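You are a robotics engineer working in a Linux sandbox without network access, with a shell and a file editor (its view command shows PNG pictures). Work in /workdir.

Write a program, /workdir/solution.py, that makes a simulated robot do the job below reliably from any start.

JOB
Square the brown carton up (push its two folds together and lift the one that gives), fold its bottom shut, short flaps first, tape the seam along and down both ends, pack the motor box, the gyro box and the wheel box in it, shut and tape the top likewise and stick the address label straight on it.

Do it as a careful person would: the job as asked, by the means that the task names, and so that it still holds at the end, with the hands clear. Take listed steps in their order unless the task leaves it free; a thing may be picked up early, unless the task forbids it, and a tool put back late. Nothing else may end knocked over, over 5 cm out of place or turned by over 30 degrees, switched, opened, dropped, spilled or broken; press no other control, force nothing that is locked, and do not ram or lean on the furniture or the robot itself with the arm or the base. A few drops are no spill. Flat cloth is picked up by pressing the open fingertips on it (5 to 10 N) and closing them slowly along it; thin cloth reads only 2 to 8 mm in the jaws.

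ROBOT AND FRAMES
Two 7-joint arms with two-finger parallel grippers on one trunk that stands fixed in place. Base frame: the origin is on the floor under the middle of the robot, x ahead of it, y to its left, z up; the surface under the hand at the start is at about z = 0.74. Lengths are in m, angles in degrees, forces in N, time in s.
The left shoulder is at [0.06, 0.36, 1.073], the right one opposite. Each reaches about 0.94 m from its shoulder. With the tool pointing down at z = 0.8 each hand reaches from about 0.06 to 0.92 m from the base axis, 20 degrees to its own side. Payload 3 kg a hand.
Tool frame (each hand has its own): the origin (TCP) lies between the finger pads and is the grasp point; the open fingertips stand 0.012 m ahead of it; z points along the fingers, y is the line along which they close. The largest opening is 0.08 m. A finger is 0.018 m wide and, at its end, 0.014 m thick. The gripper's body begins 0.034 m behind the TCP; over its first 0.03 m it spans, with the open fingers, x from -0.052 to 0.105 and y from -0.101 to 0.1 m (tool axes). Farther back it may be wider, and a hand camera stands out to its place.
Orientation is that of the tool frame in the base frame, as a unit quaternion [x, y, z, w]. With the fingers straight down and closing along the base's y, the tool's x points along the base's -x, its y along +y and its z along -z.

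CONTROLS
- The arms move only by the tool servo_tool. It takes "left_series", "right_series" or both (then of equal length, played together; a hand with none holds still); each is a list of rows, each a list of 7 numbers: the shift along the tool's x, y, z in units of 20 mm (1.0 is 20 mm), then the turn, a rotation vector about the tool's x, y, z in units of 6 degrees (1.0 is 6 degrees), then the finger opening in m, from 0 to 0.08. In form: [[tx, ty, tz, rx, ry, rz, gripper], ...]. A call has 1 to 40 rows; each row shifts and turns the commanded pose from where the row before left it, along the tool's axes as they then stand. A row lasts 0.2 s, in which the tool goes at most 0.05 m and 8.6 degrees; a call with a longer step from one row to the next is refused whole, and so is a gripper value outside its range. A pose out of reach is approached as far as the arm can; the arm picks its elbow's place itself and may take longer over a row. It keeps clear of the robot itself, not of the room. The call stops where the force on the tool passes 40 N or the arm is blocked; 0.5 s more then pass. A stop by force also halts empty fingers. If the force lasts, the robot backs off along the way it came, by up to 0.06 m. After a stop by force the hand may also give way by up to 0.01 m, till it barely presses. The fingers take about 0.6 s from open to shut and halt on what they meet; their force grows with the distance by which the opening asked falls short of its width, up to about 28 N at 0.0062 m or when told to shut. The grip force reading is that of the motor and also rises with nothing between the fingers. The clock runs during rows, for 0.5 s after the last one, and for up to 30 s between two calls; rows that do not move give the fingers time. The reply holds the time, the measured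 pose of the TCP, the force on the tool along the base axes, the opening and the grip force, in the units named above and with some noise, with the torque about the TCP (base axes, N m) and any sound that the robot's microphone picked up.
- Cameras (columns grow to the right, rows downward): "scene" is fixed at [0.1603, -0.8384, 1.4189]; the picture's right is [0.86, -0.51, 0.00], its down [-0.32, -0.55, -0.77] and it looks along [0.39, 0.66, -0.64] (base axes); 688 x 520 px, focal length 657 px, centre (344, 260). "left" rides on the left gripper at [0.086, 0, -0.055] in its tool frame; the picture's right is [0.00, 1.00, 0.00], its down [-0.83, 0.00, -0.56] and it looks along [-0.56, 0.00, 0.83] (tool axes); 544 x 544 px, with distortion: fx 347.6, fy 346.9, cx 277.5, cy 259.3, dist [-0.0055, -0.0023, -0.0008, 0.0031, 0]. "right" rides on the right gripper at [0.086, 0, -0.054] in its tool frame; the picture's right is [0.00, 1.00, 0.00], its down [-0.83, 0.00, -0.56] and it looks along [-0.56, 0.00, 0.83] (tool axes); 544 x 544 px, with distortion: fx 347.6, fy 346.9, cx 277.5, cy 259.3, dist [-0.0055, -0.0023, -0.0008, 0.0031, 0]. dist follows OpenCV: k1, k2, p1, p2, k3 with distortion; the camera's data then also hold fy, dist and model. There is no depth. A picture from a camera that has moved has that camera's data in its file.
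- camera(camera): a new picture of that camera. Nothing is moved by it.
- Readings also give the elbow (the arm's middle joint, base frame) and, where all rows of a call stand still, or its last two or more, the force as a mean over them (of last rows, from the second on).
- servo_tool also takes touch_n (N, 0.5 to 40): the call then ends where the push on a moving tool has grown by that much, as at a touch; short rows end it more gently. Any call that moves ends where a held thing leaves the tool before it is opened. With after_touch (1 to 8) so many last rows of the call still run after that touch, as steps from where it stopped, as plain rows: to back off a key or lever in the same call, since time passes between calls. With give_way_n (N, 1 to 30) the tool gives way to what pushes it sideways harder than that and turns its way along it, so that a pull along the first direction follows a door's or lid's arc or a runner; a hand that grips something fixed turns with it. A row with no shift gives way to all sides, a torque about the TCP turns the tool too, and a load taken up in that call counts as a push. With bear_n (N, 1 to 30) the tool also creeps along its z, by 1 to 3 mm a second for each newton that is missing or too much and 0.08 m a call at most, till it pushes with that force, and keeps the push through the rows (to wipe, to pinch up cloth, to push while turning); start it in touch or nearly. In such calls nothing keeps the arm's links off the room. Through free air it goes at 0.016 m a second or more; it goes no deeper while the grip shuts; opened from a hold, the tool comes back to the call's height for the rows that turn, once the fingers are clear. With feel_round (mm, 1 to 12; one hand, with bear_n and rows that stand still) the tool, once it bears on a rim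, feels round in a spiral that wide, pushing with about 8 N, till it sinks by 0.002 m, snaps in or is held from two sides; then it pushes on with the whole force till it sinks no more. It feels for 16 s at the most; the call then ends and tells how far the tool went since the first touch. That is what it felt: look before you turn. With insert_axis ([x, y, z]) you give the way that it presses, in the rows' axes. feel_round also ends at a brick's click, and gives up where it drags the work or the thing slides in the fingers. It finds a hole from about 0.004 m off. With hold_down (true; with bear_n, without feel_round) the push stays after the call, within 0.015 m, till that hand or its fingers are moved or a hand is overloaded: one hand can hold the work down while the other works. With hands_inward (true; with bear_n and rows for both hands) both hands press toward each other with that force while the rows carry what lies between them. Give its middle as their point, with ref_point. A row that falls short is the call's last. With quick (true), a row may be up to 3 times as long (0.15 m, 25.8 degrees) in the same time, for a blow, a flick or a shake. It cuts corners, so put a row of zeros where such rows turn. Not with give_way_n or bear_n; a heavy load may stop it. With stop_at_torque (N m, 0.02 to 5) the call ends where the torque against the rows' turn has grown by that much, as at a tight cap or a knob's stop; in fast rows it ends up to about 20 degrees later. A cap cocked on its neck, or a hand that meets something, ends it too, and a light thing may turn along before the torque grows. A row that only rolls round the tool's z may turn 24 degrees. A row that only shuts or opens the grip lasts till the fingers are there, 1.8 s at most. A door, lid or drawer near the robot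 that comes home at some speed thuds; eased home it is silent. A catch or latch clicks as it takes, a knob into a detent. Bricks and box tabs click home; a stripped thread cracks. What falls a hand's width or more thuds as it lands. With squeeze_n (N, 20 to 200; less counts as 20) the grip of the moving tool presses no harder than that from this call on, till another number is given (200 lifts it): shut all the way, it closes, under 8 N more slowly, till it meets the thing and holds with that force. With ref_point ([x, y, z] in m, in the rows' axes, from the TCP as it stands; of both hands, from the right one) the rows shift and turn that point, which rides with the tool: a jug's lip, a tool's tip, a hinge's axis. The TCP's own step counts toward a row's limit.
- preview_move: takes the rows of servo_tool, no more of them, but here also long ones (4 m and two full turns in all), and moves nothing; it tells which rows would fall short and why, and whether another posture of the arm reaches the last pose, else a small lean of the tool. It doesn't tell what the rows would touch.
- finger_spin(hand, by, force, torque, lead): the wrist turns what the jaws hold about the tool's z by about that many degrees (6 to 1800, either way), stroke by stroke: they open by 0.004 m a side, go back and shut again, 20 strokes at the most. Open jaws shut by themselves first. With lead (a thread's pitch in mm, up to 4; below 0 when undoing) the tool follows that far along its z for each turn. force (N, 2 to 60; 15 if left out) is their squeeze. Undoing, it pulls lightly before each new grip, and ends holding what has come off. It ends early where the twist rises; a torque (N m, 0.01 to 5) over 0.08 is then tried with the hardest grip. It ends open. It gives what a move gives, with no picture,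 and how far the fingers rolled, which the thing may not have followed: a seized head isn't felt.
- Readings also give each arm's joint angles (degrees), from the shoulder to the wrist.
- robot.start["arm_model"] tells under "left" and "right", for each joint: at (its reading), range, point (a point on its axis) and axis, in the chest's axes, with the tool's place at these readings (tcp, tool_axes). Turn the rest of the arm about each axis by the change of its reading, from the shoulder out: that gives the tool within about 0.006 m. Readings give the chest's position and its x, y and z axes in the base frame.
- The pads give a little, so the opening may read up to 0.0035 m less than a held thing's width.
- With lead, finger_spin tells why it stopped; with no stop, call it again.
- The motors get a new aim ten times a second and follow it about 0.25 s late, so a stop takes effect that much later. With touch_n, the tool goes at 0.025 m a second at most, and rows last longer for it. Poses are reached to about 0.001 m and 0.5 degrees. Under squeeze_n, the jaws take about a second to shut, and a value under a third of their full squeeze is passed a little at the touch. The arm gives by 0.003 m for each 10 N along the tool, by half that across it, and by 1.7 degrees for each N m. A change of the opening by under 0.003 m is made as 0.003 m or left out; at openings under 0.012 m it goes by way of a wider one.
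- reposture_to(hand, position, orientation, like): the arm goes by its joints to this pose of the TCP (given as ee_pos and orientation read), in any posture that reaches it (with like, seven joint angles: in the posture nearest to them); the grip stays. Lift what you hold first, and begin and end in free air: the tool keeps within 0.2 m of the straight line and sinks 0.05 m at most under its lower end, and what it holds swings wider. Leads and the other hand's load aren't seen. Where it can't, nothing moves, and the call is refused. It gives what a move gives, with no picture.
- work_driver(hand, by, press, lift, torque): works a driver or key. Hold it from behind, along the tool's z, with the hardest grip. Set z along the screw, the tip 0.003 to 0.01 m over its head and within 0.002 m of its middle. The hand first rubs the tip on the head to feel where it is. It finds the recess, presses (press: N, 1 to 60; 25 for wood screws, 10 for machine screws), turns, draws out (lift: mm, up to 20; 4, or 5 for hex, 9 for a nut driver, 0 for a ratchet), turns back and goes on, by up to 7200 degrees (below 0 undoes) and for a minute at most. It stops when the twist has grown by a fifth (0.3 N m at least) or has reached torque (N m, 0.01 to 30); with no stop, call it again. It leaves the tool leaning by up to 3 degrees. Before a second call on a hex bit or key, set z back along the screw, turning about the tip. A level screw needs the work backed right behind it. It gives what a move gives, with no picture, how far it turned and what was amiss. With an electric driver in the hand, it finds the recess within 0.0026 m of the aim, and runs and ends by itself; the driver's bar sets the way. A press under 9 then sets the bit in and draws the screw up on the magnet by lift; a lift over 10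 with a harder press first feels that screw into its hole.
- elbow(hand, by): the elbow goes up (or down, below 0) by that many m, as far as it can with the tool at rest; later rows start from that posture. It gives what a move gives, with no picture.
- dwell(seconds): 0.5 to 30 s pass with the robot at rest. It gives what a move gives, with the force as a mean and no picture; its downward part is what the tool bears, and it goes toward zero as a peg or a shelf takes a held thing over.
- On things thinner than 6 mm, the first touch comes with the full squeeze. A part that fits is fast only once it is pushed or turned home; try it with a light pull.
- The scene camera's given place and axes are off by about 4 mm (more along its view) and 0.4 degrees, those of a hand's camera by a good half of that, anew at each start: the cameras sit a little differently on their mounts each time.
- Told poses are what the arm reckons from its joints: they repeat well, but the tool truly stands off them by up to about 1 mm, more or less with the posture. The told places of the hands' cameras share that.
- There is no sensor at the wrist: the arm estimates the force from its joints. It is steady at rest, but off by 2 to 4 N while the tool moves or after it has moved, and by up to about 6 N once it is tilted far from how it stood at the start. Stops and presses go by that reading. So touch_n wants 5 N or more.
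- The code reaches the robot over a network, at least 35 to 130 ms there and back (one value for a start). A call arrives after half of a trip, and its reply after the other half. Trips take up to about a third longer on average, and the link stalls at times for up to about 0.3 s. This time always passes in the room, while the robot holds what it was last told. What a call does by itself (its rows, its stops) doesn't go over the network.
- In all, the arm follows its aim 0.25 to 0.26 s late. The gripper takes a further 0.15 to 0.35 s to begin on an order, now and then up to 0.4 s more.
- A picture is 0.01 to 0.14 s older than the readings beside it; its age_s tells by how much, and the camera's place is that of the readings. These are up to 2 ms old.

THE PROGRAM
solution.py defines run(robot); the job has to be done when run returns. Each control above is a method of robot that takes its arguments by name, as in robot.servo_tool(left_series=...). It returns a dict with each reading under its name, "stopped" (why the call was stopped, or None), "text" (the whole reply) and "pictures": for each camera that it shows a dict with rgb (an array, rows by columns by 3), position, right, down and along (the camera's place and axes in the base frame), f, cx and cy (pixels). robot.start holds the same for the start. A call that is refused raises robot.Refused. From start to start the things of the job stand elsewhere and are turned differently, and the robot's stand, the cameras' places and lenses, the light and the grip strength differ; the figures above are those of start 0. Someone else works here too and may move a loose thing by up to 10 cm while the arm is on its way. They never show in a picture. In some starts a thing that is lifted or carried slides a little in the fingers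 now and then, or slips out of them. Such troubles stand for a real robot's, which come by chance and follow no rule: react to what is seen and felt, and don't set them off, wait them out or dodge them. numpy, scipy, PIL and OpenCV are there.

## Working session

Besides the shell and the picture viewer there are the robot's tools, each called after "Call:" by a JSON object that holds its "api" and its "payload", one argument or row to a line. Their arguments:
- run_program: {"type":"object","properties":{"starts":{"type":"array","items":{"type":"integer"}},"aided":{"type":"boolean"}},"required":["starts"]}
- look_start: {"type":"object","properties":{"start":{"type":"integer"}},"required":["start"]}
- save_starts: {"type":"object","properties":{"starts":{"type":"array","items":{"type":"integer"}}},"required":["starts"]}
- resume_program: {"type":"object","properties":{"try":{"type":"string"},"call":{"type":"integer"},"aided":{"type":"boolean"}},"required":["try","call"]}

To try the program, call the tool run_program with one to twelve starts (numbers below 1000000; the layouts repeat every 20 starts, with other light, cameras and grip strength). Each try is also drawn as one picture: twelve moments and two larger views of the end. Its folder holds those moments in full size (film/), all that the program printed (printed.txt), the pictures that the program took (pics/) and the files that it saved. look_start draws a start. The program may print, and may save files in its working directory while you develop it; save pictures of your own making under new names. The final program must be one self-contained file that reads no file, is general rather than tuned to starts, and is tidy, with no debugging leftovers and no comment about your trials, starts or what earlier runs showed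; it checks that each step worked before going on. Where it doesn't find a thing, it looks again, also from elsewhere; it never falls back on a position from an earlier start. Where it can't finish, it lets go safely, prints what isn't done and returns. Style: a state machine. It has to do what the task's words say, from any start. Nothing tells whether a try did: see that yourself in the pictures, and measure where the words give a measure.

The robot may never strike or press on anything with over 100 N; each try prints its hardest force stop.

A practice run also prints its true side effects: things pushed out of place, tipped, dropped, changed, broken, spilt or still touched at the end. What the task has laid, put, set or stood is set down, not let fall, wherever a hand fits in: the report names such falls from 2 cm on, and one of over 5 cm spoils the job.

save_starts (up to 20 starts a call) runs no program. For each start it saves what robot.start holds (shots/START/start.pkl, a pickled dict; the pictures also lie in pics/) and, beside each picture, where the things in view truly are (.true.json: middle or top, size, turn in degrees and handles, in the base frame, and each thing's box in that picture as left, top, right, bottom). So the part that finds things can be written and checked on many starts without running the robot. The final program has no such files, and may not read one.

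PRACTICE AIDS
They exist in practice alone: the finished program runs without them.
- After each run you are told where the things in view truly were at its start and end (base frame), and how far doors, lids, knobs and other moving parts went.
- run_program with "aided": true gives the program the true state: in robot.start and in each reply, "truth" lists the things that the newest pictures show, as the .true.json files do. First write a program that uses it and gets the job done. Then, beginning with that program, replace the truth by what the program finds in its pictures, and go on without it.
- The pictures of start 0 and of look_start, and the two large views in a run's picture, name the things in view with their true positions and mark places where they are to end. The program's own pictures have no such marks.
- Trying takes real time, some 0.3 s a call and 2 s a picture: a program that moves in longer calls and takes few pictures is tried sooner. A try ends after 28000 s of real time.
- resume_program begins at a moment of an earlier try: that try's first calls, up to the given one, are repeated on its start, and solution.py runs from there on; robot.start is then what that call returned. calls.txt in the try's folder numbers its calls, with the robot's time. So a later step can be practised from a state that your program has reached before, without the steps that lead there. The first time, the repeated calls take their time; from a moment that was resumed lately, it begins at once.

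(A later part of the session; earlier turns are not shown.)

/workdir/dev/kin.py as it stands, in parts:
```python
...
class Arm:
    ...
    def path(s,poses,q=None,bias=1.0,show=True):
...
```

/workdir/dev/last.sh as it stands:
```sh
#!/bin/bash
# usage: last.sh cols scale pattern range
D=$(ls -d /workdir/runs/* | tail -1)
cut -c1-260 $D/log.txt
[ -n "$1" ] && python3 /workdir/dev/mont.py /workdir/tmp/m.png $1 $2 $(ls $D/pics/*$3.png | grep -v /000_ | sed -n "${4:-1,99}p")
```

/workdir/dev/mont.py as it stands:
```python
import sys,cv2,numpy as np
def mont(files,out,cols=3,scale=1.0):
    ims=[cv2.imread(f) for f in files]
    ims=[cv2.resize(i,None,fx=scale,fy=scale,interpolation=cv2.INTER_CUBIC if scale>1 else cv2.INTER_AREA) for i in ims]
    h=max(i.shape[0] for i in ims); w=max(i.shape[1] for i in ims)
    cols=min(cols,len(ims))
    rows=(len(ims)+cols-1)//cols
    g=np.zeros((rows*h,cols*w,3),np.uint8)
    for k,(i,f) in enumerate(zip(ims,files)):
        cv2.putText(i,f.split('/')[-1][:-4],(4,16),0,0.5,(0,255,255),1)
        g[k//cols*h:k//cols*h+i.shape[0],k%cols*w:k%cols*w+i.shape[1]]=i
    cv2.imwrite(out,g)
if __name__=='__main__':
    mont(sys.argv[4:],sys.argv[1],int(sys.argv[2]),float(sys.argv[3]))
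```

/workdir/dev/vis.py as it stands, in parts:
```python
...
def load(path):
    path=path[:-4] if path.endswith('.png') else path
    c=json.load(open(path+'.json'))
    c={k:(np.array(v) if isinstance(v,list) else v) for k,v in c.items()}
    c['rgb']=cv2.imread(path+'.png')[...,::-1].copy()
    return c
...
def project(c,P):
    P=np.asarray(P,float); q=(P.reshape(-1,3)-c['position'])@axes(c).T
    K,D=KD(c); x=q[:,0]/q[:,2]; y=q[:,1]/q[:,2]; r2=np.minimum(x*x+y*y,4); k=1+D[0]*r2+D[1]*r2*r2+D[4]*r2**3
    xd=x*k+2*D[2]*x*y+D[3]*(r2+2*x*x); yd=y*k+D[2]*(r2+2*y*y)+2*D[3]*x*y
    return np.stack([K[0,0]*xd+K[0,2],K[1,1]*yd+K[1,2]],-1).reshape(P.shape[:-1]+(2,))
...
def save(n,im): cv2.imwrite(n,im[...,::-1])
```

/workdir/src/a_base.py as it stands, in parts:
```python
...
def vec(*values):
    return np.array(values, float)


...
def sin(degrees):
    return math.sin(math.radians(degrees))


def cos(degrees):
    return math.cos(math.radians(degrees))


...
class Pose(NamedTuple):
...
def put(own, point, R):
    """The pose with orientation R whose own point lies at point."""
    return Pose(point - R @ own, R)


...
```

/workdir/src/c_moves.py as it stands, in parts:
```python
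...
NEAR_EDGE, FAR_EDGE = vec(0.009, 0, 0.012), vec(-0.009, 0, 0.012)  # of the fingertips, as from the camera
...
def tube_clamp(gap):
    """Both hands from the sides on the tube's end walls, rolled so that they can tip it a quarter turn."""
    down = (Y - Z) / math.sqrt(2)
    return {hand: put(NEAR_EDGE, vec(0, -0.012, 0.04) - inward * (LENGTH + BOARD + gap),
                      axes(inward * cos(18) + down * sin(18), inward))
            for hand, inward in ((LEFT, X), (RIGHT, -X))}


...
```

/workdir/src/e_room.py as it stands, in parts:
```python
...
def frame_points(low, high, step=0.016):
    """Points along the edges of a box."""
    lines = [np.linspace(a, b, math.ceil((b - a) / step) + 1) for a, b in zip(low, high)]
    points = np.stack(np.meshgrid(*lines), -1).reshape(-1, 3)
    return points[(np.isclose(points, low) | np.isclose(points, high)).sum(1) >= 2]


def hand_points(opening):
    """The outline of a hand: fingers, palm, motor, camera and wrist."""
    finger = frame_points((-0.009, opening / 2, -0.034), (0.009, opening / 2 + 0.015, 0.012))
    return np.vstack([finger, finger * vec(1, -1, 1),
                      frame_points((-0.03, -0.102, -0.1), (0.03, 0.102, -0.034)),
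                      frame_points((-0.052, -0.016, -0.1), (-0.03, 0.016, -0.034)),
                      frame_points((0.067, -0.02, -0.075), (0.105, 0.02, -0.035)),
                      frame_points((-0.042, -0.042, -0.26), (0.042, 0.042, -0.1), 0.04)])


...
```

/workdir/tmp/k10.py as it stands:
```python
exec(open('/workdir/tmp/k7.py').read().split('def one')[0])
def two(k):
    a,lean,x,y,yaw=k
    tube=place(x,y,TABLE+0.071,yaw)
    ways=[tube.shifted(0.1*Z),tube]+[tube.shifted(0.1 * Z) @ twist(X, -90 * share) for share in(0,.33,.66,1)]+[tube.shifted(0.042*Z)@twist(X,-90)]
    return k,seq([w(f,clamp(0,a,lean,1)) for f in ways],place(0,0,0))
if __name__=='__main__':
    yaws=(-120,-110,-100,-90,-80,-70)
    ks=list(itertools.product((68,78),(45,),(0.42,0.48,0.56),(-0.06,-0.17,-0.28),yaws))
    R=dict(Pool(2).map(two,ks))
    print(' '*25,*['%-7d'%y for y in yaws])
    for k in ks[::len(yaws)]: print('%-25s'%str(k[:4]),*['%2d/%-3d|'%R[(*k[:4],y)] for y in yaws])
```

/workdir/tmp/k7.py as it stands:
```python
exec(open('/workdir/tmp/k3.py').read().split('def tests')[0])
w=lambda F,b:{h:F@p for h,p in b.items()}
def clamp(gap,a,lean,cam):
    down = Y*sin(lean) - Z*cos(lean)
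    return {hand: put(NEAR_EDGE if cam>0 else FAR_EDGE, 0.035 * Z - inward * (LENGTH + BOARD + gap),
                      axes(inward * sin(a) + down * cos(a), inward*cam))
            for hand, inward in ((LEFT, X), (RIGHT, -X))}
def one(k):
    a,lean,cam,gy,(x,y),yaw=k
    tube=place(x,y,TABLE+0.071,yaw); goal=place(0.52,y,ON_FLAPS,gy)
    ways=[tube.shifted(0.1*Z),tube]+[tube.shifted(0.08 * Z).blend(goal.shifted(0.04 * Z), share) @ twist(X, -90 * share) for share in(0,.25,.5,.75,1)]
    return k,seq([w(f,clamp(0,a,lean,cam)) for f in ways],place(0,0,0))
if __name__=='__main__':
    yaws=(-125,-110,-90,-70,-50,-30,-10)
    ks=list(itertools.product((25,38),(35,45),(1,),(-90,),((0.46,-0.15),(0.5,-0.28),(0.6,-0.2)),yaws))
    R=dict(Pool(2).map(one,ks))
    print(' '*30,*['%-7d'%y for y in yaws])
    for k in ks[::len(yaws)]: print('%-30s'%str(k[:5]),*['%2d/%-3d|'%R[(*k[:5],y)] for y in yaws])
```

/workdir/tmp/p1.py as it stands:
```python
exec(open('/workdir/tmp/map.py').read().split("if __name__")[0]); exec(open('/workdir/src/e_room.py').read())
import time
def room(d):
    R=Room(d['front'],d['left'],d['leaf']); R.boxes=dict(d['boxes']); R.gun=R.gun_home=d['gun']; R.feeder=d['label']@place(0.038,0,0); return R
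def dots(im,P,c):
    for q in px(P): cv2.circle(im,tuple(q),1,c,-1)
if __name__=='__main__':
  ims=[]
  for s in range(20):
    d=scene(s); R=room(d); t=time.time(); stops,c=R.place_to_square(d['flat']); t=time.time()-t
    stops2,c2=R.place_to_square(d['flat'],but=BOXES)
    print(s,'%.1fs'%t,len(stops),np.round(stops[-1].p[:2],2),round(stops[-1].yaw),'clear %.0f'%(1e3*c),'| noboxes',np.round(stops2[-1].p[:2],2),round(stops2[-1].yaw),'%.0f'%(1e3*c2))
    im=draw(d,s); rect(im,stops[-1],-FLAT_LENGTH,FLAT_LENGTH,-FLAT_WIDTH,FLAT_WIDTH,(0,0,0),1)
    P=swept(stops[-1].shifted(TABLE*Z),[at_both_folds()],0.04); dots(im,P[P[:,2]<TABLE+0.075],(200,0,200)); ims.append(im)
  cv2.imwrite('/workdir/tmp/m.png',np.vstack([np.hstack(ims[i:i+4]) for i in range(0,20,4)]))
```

Call:
{"api": "run_program", "payload": {
  "starts": [6]
}}

```text
start 6: the program ran to its end; ended at 15 s after 7 calls; force stops 0; side effects: none; picture: runs/050_start6/film.png
truly, at the start (base frame, m): brown carton middle [0.498, -0.112, 0.742], turned -95.0 degrees; motor box middle [0.377, 0.095, 0.758], turned -157.0 degrees; brown carton inside top [0.46, -0.108, 0.811], turned -95.0 degrees; gyro box middle [0.496, 0.084, 0.753], turned 31.0 degrees; wheel box middle [0.512, 0.195, 0.755], turned -133.0 degrees; address label middle [0.63, 0.109, 0.815], turned -59.0 degrees; label feeder middle [0.663, 0.128, 0.777], turned -59.0 degrees; brown carton back wall middle [0.486, -0.246, 0.75], turned to 178.0 degrees (shut 90.0, open 0.0); brown carton right wall middle [0.483, -0.274, 0.744], turned to 2.0 degrees (shut 90.0, open 0.0); brown carton back bottom flap middle [0.407, -0.238, 0.75], turned to 0.0 degrees (shut 90.0, open 0.0); brown carton right bottom flap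 middle [0.408, -0.266, 0.744], turned to -0.0 degrees (shut 90.0, open 0.0); brown carton back top flap middle [0.564, -0.253, 0.75], turned to 0.0 degrees (shut 90.0, open 0.0); brown carton right top flap middle [0.558, -0.28, 0.744], turned to -0.0 degrees (shut 90.0, open 0.0); brown carton front bottom flap middle [0.42, -0.104, 0.742], turned to 0.0 degrees (shut 90.0, open 0.0); brown carton left wall middle [0.501, -0.084, 0.748], turned to 2.0 degrees (shut 90.0, open 0.0); brown carton front top flap middle [0.577, -0.119, 0.742], turned to 0.0 degrees (shut 90.0, open 0.0)
truly, at the end (base frame, m): brown carton middle [0.498, -0.112, 0.742], turned -95.0 degrees; motor box middle [0.377, 0.095, 0.758], turned -157.0 degrees; brown carton inside top [0.46, -0.108, 0.811], turned -95.0 degrees; gyro box middle [0.496, 0.084, 0.753], turned 31.0 degrees; wheel box middle [0.512, 0.195, 0.755], turned -133.0 degrees; address label middle [0.63, 0.109, 0.815], turned -59.0 degrees; brown carton left wall middle [0.501, -0.084, 0.748], turned to 2.0 degrees (shut 90.0, open 0.0); brown carton left bottom flap middle [0.426, -0.077, 0.748], turned to 0.0 degrees (shut 90.0, open 0.0); brown carton left top flap middle [0.576, -0.091, 0.748], turned to 0.0 degrees (shut 90.0, open 0.0); brown carton front bottom flap middle [0.42, -0.104, 0.742], turned to 0.0 degrees (shut 90.0, open 0.0); brown carton front top flap middle [0.577, -0.119, 0.742], turned to 0.0 degrees (shut 90.0, open 0.0); label feeder middle [0.663, 0.128, 0.777], turned -59.0 degrees; brown carton back wall middle [0.486, -0.246, 0.75], turned to 178.0 degrees (shut 90.0, open 0.0); brown carton back bottom flap middle [0.407, -0.238, 0.75], turned to 0.0 degrees (shut 90.0, open 0.0);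 brown carton back top flap middle [0.564, -0.253, 0.75], turned to 0.0 degrees (shut 90.0, open 0.0); brown carton right wall middle [0.483, -0.274, 0.744], turned to 2.0 degrees (shut 90.0, open 0.0)
truly, parts that move: brown carton back wall turns from 90 (shut) to 0 (open) degrees: 178 at the start, 178 to 178 on the way, 178 at the end; brown carton right wall turns from 90 (shut) to 0 (open) degrees: 2 at the start, 2 to 2 on the way, 2 at the end; brown carton back bottom flap turns from 90 (shut) to 0 (open) degrees: 0 at the start, 0 to 0 on the way, 0 at the end; brown carton right bottom flap turns from 90 (shut) to 0 (open) degrees: -0 at the start, -0 to -0 on the way, -0 at the end; brown carton back top flap turns from 90 (shut) to 0 (open) degrees: 0 at the start, 0 to 0 on the way, 0 at the end; brown carton right top flap turns from 90 (shut) to 0 (open) degrees: -0 at the start, -0 to -0 on the way, -0 at the end; brown carton front bottom flap turns from 90 (shut) to 0 (open) degrees: 0 at the start, 0 to 0 on the way, 0 at the end; brown carton left wall turns from 90 (shut) to 0 (open) degrees: 2 at the start, 2 to 2 on the way, 2 at the end
```

```bash
cd /workdir; dev/last.sh; cat > tmp/h.py <<'E'
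exec(''.join(open('/workdir/src/'+f).read() for f in ('a_base.py','b_arms.py','c_moves.py','e_room.py')))
import sys,pickle,glob; sys.path.insert(0,'/workdir/dev'); import vis
ims=[]
for pic,(p,R) in pickle.load(open(sorted(glob.glob('/workdir/runs/*/hand.pkl'))[-1],'rb')):
    pic={k:(np.array(v) if isinstance(v,list) else v) for k,v in pic.items()}
    im=cv2.resize(pic['rgb'],None,fx=2,fy=2,interpolation=cv2.INTER_CUBIC); im=(255*(im/255)**0.6).astype(np.uint8)
    for q in vis.project(pic,Pose(p,R)(hand_points(0.03))): cv2.circle(im,(int(2*q[0]+.5),int(2*q[1]+.5)),2,(255,0,0),-1)
    ims.append(im[:800,200:900])
vis.save('/workdir/tmp/m.png',np.hstack(ims))
E
python3 tmp/h.py
```

```text
== exp call 1 t=1
      l [ 17  -5   7 137   1  48  23] elbow [0.11 0.34 1.4 ]
      r [  6 -18   8 145   3  53  12] elbow [ 0.04 -0.35  1.4 ]
```

View /workdir/tmp/m.png

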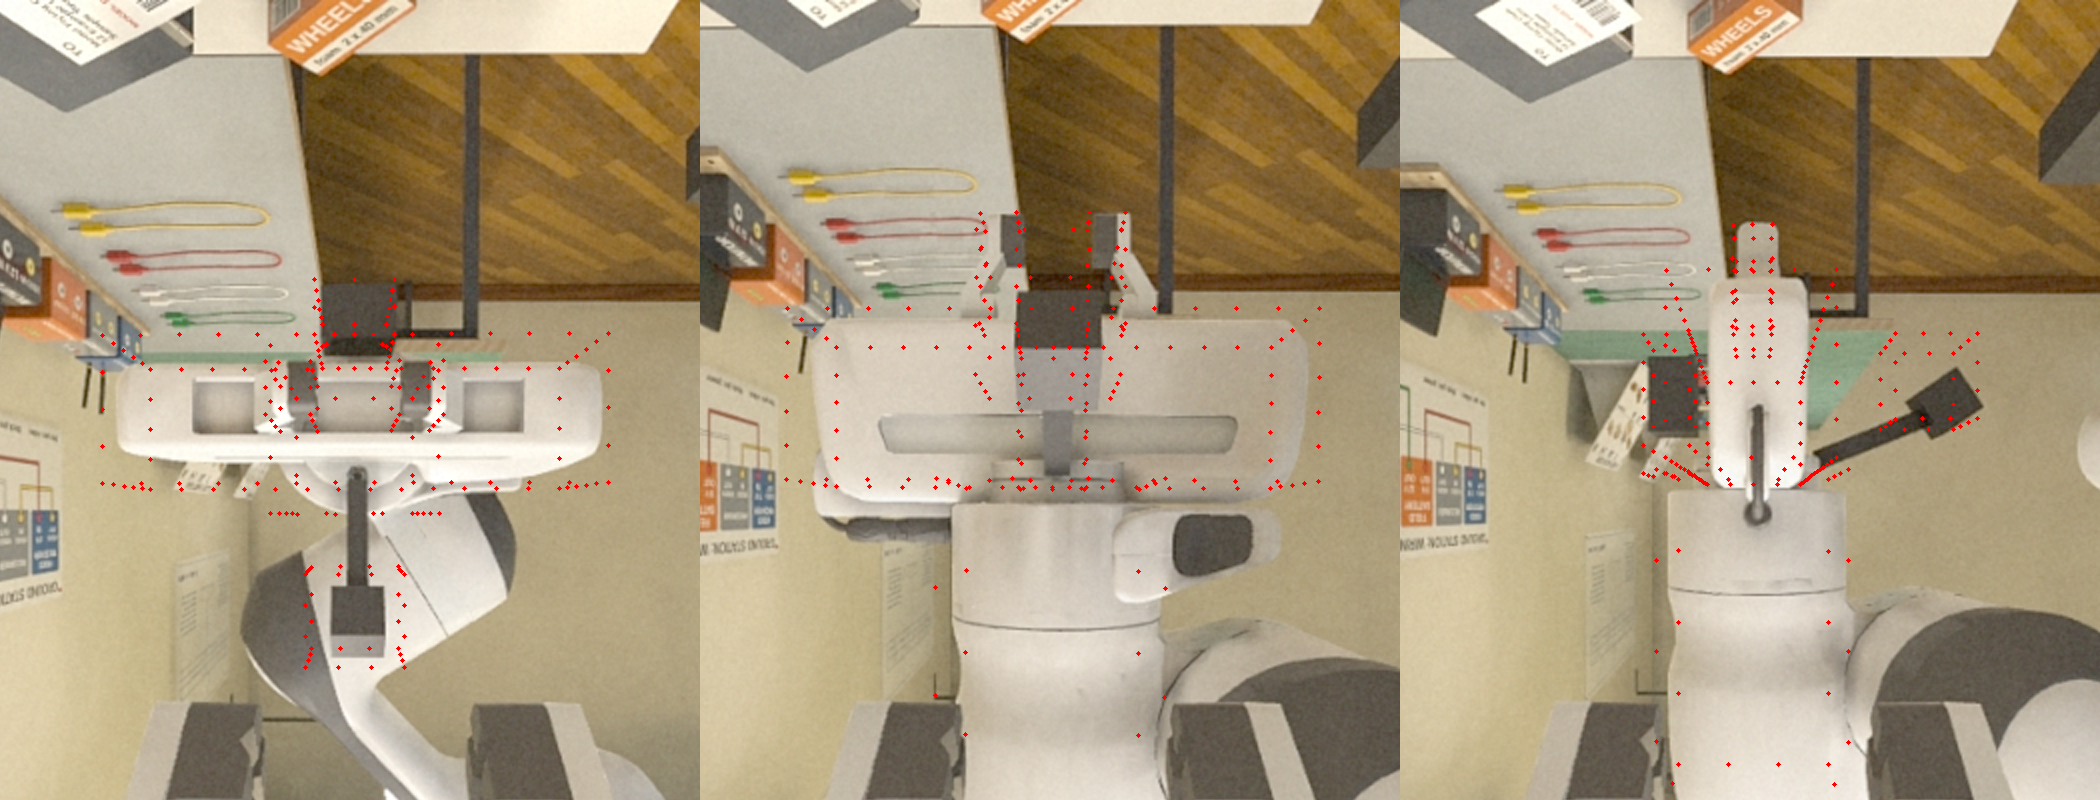

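```bash
cd /workdir; python3 - <<'E'
s=open('/workdir/src/e_room.py').read()
s=s.replace('''frame_points((-0.03, -0.102, -0.1), (0.03, 0.102, -0.034))''','''frame_points((-0.019, -0.102, -0.15), (0.019, 0.102, -0.036))''')
s=s.replace('''frame_points((-0.052, -0.016, -0.1), (-0.03, 0.016, -0.034))''','''frame_points((-0.052, -0.016, -0.078), (-0.026, 0.016, -0.034))''')
s=s.replace('''frame_points((0.067, -0.02, -0.075), (0.105, 0.02, -0.035))''','''frame_points((0.067, -0.013, -0.075), (0.105, 0.013, -0.036))''')
open('/workdir/src/e_room.py','w').write(s)
s=open('/workdir/src/c_moves.py').read()
s=s.replace('''    down = (Y - Z) / math.sqrt(2)
    return {hand: put(NEAR_EDGE, vec(0, -0.012, 0.04) - inward''','''    down = Y * sin(55) - Z * cos(55)
    return {hand: put(NEAR_EDGE, vec(0, -0.018, 0.038) - inward''')
open('/workdir/src/c_moves.py','w').write(s)
E
python3 tmp/p2.py | cut -c1-70; sed -i 's/(68,78),(45,)/(72,),(55,)/; s/yaws=(-120,-110,-100,-90,-80,-70)/yaws=(-105,-100,-95,-90,-85,-80)/; s/(0.42,0.48,0.56)/(0.43,0.47,0.52,0.58)/' tmp/k10.py; python3 tmp/k10.py
```

```text
 0 | pick 0.48 -0.23 -92  20 (20) | drop 0.55 -0.31 -92   6 ( 6) | bot
 1 | pick 0.48 -0.25 -92  19 (20) | drop 0.58 -0.31 -92  10 (10) | bot
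 2 | pick 0.46 -0.17 -92  20 (20) | drop 0.50 -0.09 -92  19 (20) | bot
 3 | pick 0.48 -0.21 -92   6 (16) | drop 0.53 -0.30 -92  20 (20) | bot
 4 | pick 0.52 -0.21 -92  20 (20) | drop 0.51 -0.24 -92  20 (20) | bot
 5 | pick 0.57 -0.13 -92  20 (20) | drop 0.55 -0.21 -92  17 (17) | bot
 6 | pick 0.50 -0.22 -92  19 (20) | drop 0.58 -0.20 -92  20 (20) | bot
 7 | pick 0.54 -0.13 -92  16 (20) | drop 0.52 -0.18 -92  20 (20) | bot
 8 | pick 0.48 -0.17 -92  20 (20) | drop 0.47 -0.18 -92  20 (20) | bot
 9 | pick 0.46 -0.12 -92  11 (20) | drop 0.55 -0.10 -92  20 (20) | bot
10 | pick 0.47 -0.18 -92  15 (20) | drop 0.54 -0.23 -92  14 (14) | bot
11 | pick 0.45 -0.19 -92   9 (20) | drop 0.53 -0.23 -92  20 (20) | bot
12 | pick 0.49 -0.17 -92   6 (20) | drop 0.55 -0.28 -92  13 (13) | bot
13 | pick 0.49 -0.17 -92  20 (20) | drop 0.55 -0.26 -92  20 (20) | bot
14 | pick 0.51 -0.07 -92   6 (20) | drop 0.52 -0.15 -92  20 (20) | bot
15 | pick 0.49 -0.14 -92  11 (20) | drop 0.52 -0.20 -92  20 (20) | bot
16 | pick 0.45 -0.21 -92   3 (20) | drop 0.58 -0.21 -92  20 (20) | bot
17 | pick 0.58 -0.14 -92   7 (20) | drop 0.50 -0.19 -92   7 (20) | bot
18 | pick 0.48 -0.28 -92  18 (20) | drop 0.56 -0.31 -92  15 (20) | bot
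19 | pick 0.50 -0.21 -92   6 (20) | drop 0.55 -0.18 -92  11 (11) | bot
                          -105    -100    -95     -90     -85     -80    
(72, 55, 0.43, -0.06)      7/99 |  6/99 | 10/99 | 14/99 | 17/99 | 14/99 |
(72, 55, 0.43, -0.17)      4/99 |  8/99 | 12/99 | 17/99 | 18/99 |  9/99 |
(72, 55, 0.43, -0.28)     12/99 | 17/99 | 21/99 | 18/99 |  8/99 | -9/99 |
(72, 55, 0.47, -0.06)     10/99 | 13/99 | 17/99 | 21/99 | 23/99 | 20/99 |
(72, 55, 0.47, -0.17)     10/99 | 14/99 | 19/99 | 23/99 | 23/99 | 14/99 |
(72, 55, 0.47, -0.28)     18/99 | 22/99 | 27/99 | 24/99 | 14/99 |  4/99 |
(72, 55, 0.52, -0.06)     18/99 | 22/99 | 26/99 | 30/99 | 31/99 | 28/99 |
(72, 55, 0.52, -0.17)     18/99 | 23/99 | 27/99 | 32/99 | 30/99 | 20/99 |
(72, 55, 0.52, -0.28)     25/99 | 30/99 | 34/99 | 32/99 | 21/99 | 10/99 |
(72, 55, 0.58, -0.06)     29/99 | 32/99 | 36/99 | 40/99 | 42/99 | 38/99 |
(72, 55, 0.58, -0.17)     29/99 | 33/99 | 37/99 | 40/99 | 38/99 | 27/99 |
(72, 55, 0.58, -0.28)     24/99 | 28/99 | 31/99 | 35/99 | 30/99 | 18/99 |
```

```bash
cd /workdir; for r in 036 037; do echo ---- $r; cut -c1-250 runs/${r}_start6/log.txt | grep -v "^      [lr] " | head -60; done; ls runs/037_start6
```

```text
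---- 036
resumed /workdir/runs/035_start6/ck_150_splay.pkl
  155 t=280  l[0.471 -0.065 0.855] F[1 4 6] g60.1 j4=130| r[0.563 -0.278 0.854] F[-2 -2 5] g60.1 j4=133|  bbf=90.3 btf=-82.6 fbf=90.3 ftf=-81.8 lw=88.2 rbf=95 | C [0.499, -0.104, 0.786] yaw 14.0 tilt 90
   truth  bbf=90.2 btf=-47.1 fbf=90.3 ftf=-46.8 lbf=90 lw=88.2 rbf=95 | C [0.498, -0.104, 0.786] yaw 14.0 tilt 90
== pack call 162 t=295
   truth  btf=-47.1 fbf=90.3 ftf=-46.8 lw=88.2 | C [0.498, -0.104, 0.786] yaw 14.0 tilt 90
  167 t=307 motor box l[0.390 0.102 0.778] F[1 0 -0] g47.6 j4=150| r[0.439 -0.442 1.099] F[-0 -1 -0] g80.0 j4=141| 
  170 t=312  l[0.487 -0.177 0.849] F[1 1 -0] g47.6 j4=94| r[0.439 -0.442 1.099] F[0 -0 1] g80.0 j4=142|  bbf=90.2 btf=-47.1 fbf=90.3 ftf=-46.8 lbf=90 lw=88.2 rbf=95 | C [0.498, -0.104, 0.786] yaw 14.0 tilt 90
  172 t=315  l[0.489 -0.179 0.808] F[0 2 14] g47.6 j4=92| r[0.439 -0.442 1.099] F[1 -1 1] g80.0 j4=142|  bbf=90.2 btf=-68.4 fbf=90.3 ftf=-67.4 lbf=90 lw=88.2 rbf=95 | C [0.498, -0.104, 0.786] yaw 14.0 tilt 90
{'name': 'motor box', 'centre': [0.475, -0.182, 0.788], 'size': [0.068, 0.048, 0.036], 'yaw': -166.0, 'tilt': 1, 'foot_top_z': [0.769, 0.806]}
  174 t=317  l[0.489 -0.180 0.811] F[-0 2 4] g54.2 j4=93| r[0.439 -0.442 1.099] F[0 -0 1] g80.0 j4=142|  bbf=90.2 btf=-62.6 fbf=90.3 ftf=-59.5 lbf=89.9 lw=88.2 rbf=95 | C [0.498, -0.104, 0.786] yaw 14.0 tilt 90
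{'name': 'motor box', 'centre': [0.476, -0.184, 0.765], 'size': [0.068, 0.048, 0.036], 'yaw': -166.0, 'tilt': 0, 'foot_top_z': [0.747, 0.783]}
  176 t=319  l[0.488 -0.176 0.948] F[2 1 1] g54.2 j4=92| r[0.439 -0.442 1.099] F[0 -0 1] g80.0 j4=142|  bbf=90.2 btf=-47.1 fbf=90.3 ftf=-46.8 lbf=89.9 lw=88.2 | C [0.498, -0.103, 0.786] yaw 14.0 tilt 90
{'name': 'motor box', 'centre': [0.476, -0.183, 0.765], 'size': [0.068, 0.048, 0.036], 'yaw': -166.0, 'tilt': 0, 'foot_top_z': [0.747, 0.783]}
== pack call 177 t=320
   truth  btf=-47.1 fbf=90.3 ftf=-46.8 lw=88.2 | C [0.498, -0.103, 0.786] yaw 14.0 tilt 90
  182 t=336 gyro box l[0.508 0.092 0.767] F[0 1 1] g40.2 j4=131| r[0.439 -0.442 1.099] F[0 -1 0] g80.0 j4=142| 
  185 t=344  l[0.544 -0.163 0.848] F[-1 -0 0] g40.2 j4=87| r[0.439 -0.442 1.099] F[-1 -0 -0] g80.0 j4=142|  bbf=90.2 btf=-47.1 fbf=90.3 ftf=-46.8 lbf=89.9 rbf=95 rw=88.2 | C [0.498, -0.103, 0.786] yaw 14.0 tilt 90
  187 t=346  l[0.545 -0.164 0.807] F[1 2 14] g40.2 j4=85| r[0.439 -0.442 1.099] F[-1 -0 -0] g80.0 j4=142|  bbf=90.2 btf=-67.9 fbf=90.3 ftf=-69.6 lbf=89.9 lw=88.2 rbf=95 | C [0.498, -0.103, 0.786] yaw 14.0 tilt 90
{'name': 'gyro box', 'centre': [0.559, -0.161, 0.793], 'size': [0.06, 0.042, 0.026], 'yaw': -166.0, 'tilt': 1, 'foot_top_z': [0.779, 0.806]}
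  189 t=350  l[0.545 -0.166 0.812] F[1 2 4] g48.4 j4=85| r[0.439 -0.442 1.099] F[-2 -0 -0] g80.0 j4=141|  bbf=90.2 btf=-60.2 fbf=90.3 ftf=-58.9 lbf=89.9 lw=88.2 rbf=89.9 | C [0.498, -0.103, 0.786] yaw 14.0 tilt 90
{'name': 'gyro box', 'centre': [0.56, -0.162, 0.76], 'size': [0.06, 0.042, 0.026], 'yaw': -166.0, 'tilt': 0, 'foot_top_z': [0.747, 0.773]}
  191 t=352  l[0.544 -0.162 0.948] F[2 -0 2] g48.4 j4=85| r[0.439 -0.442 1.099] F[-1 -0 -1] g80.0 j4=141|  bbf=90.1 btf=-47.1 fbf=90.3 ftf=-46.8 lw=88.2 rbf=89.9 | C [0.498, -0.103, 0.786] yaw 14.0 tilt 90
{'name': 'gyro box', 'centre': [0.56, -0.162, 0.76], 'size': [0.06, 0.042, 0.026], 'yaw': -166.0, 'tilt': 0, 'foot_top_z': [0.747, 0.773]}
== pack call 192 t=353
   truth  btf=-47.1 fbf=90.3 ftf=-46.8 lw=88.2 | C [0.498, -0.103, 0.786] yaw 14.0 tilt 90
   STOP 196 stopped in row 4 (left hand): the force on the tool passed its limit at 40 N (the readings are from after the stop); the commanded pose is now the measured one
Traceback (most recent call last):
  File "solution.py", line 823, in run
    try: state=state()
               ~~~~~^^
  File "solution.py", line 675, in pack
    self.work(box, [{LEFT: box_grip(size)}], step=0.015)
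    ~~~~~~~~~^^^^^^^^^^^^^^^^^^^^^^^^^^^^^^^^^^^^^^^^^^^
  File "solution.py", line 478, in work
    return self.arms.move(at(frame, beats), **options)
           ~~~~~~~~~~~~~~^^^^^^^^^^^^^^^^^^^^^^^^^^^^^
  File "solution.py", line 225, in move
    return self.play(paths, **options)
           ~~~~~~~~~^^^^^^^^^^^^^^^^^^
  File "solution.py", line 206, in play
    raise Trouble("a move was stopped: " + stopped.split(";")[0].split(" (the")[0])
<run_path>.Trouble: a move was stopped: stopped in row 4 (left hand): the force on the tool passed its limit at 40 N

  199 t=363  l[0.521 0.206 0.780] F[2 1 2] g69.8 j4=138| r[0.439 -0.442 1.099] F[-1 -1 -0] g80.0 j4=142|  btf=-47.1 fbf=90.3 ftf=-46.8 rbf=89.9 rw=88.2 | C [0.498, -0.103, 0.786] yaw 14.0 tilt 90
---- 037
resumed /workdir/runs/036_start6/ck_192_pack.pkl
   truth  btf=-47.1 fbf=90.3 ftf=-46.8 lbf=89.9 lw=88.2 | C [0.498, -0.103, 0.786] yaw 14.0 tilt 90
  197 t=362 press l[0.512 0.195 0.782] F[-4 2 16] g14.4 j4=139| r[0.438 -0.442 1.099] F[-1 -1 -0] g80.0 j4=141| 
  198 t=364 slid l[0.474 0.224 0.782] F[3 -2 14] g14.0 j4=148| r[0.439 -0.442 1.099] F[-1 -1 -1] g80.0 j4=141| 
== pack call 200 t=366
   truth  btf=-47.1 fbf=90.3 ftf=-46.8 lbf=89.9 lw=88.2 | C [0.498, -0.103, 0.786] yaw 14.0 tilt 90
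  205 t=378 wheel box l[0.484 0.236 0.771] F[2 1 -0] g41.3 j4=145| r[0.439 -0.442 1.099] F[-2 -1 -0] g80.0 j4=141| 
  208 t=385  l[0.544 -0.162 0.849] F[2 0 0] g41.3 j4=86| r[0.439 -0.442 1.099] F[-1 -0 -0] g80.0 j4=141|  bbf=90.1 btf=-47.1 fbf=90.3 ftf=-46.8 lbf=89.9 lw=88.2 rbf=89.9 | C [0.498, -0.103, 0.786] yaw 14.0 tilt 90
  210 t=388  l[0.546 -0.165 0.807] F[-0 1 14] g41.3 j4=84| r[0.438 -0.442 1.099] F[-1 -0 -1] g80.0 j4=141|  bbf=90.1 btf=-68.9 fbf=90.3 ftf=-68.5 lbf=89.9 lw=88.2 rbf=89.9 | C [0.498, -0.103, 0.786] yaw 14.0 tilt 90
{'name': 'wheel box', 'centre': [0.561, -0.161, 0.791], 'size': [0.086, 0.045, 0.03], 'yaw': 14.0, 'tilt': 0, 'foot_top_z': [0.775, 0.806]}
  212 t=390  l[0.546 -0.165 0.812] F[1 0 3] g51.5 j4=84| r[0.439 -0.442 1.099] F[-0 -1 -1] g80.0 j4=141|  bbf=90.1 btf=-60.9 fbf=90.3 ftf=-58.5 lbf=89.9 lw=88.2 rbf=89.9 | C [0.498, -0.103, 0.786] yaw 14.0 tilt 90
{'name': 'wheel box', 'centre': [0.561, -0.163, 0.788], 'size': [0.086, 0.045, 0.03], 'yaw': 14.0, 'tilt': 0, 'foot_top_z': [0.773, 0.803]}
  214 t=393  l[0.544 -0.162 0.948] F[2 1 1] g51.5 j4=85| r[0.439 -0.442 1.099] F[-0 -1 -1] g80.0 j4=141|  bbf=90.1 btf=-47.1 fbf=90.3 ftf=-46.8 lw=88.2 rbf=89.9 | C [0.498, -0.103, 0.786] yaw 14.0 tilt 90
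{'name': 'wheel box', 'centre': [0.561, -0.163, 0.788], 'size': [0.086, 0.045, 0.03], 'yaw': 14.0, 'tilt': 0, 'foot_top_z': [0.773, 0.803]}
== fold_top_shorts call 215 t=394
   truth  bbf=90.1 btf=-47.1 fbf=90.3 ftf=-46.8 lbf=89.9 lw=88.2 | C [0.498, -0.103, 0.786] yaw 14.0 tilt 90
   NOTE 220 ['left hand out of reach, approached as far as the arm can: row 7 (row 7: the arm would meet the other arm; short by 0.013 m and 2.0 degrees)']
Traceback (most recent call last):
  File "solution.py", line 835, in run
    try: state=state()
               ~~~~~^^
  File "solution.py", line 702, in fold_top_shorts
    arms.travel({LEFT: carton @ on_short_flaps(-0.018, 0.1)[LEFT]})
    ~~~~~~~~~~~^^^^^^^^^^^^^^^^^^^^^^^^^^^^^^^^^^^^^^^^^^^^^^^^^^^^
  File "solution.py", line 255, in travel
    self.move(ways, opening=opening, step=0.048, turn=8.4)
    ~~~~~~~~~^^^^^^^^^^^^^^^^^^^^^^^^^^^^^^^^^^^^^^^^^^^^^
  File "solution.py", line 225, in move
    return self.play(paths, **options)
           ~~~~~~~~~^^^^^^^^^^^^^^^^^^
  File "solution.py", line 209, in play
    raise Trouble("a pose was out of reach")
<run_path>.Trouble: a pose was out of reach

  223 t=402  l[0.398 0.003 1.069] F[1 0 0] g55.0 j4=133| r[0.654 -0.137 0.932] F[-0 0 -1] g55.0 j4=86|  bbf=90.1 btf=-47.1 fbf=90.3 ftf=-46.8 rbf=89.9 rw=88.2 | C [0.498, -0.103, 0.786] yaw 14.0 tilt 90
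calls.txt
ck_200_pack.pkl
ck_215_fold_top_shorts.pkl
data
film
film.png
log.txt
pics
printed.txt
solution.py
```

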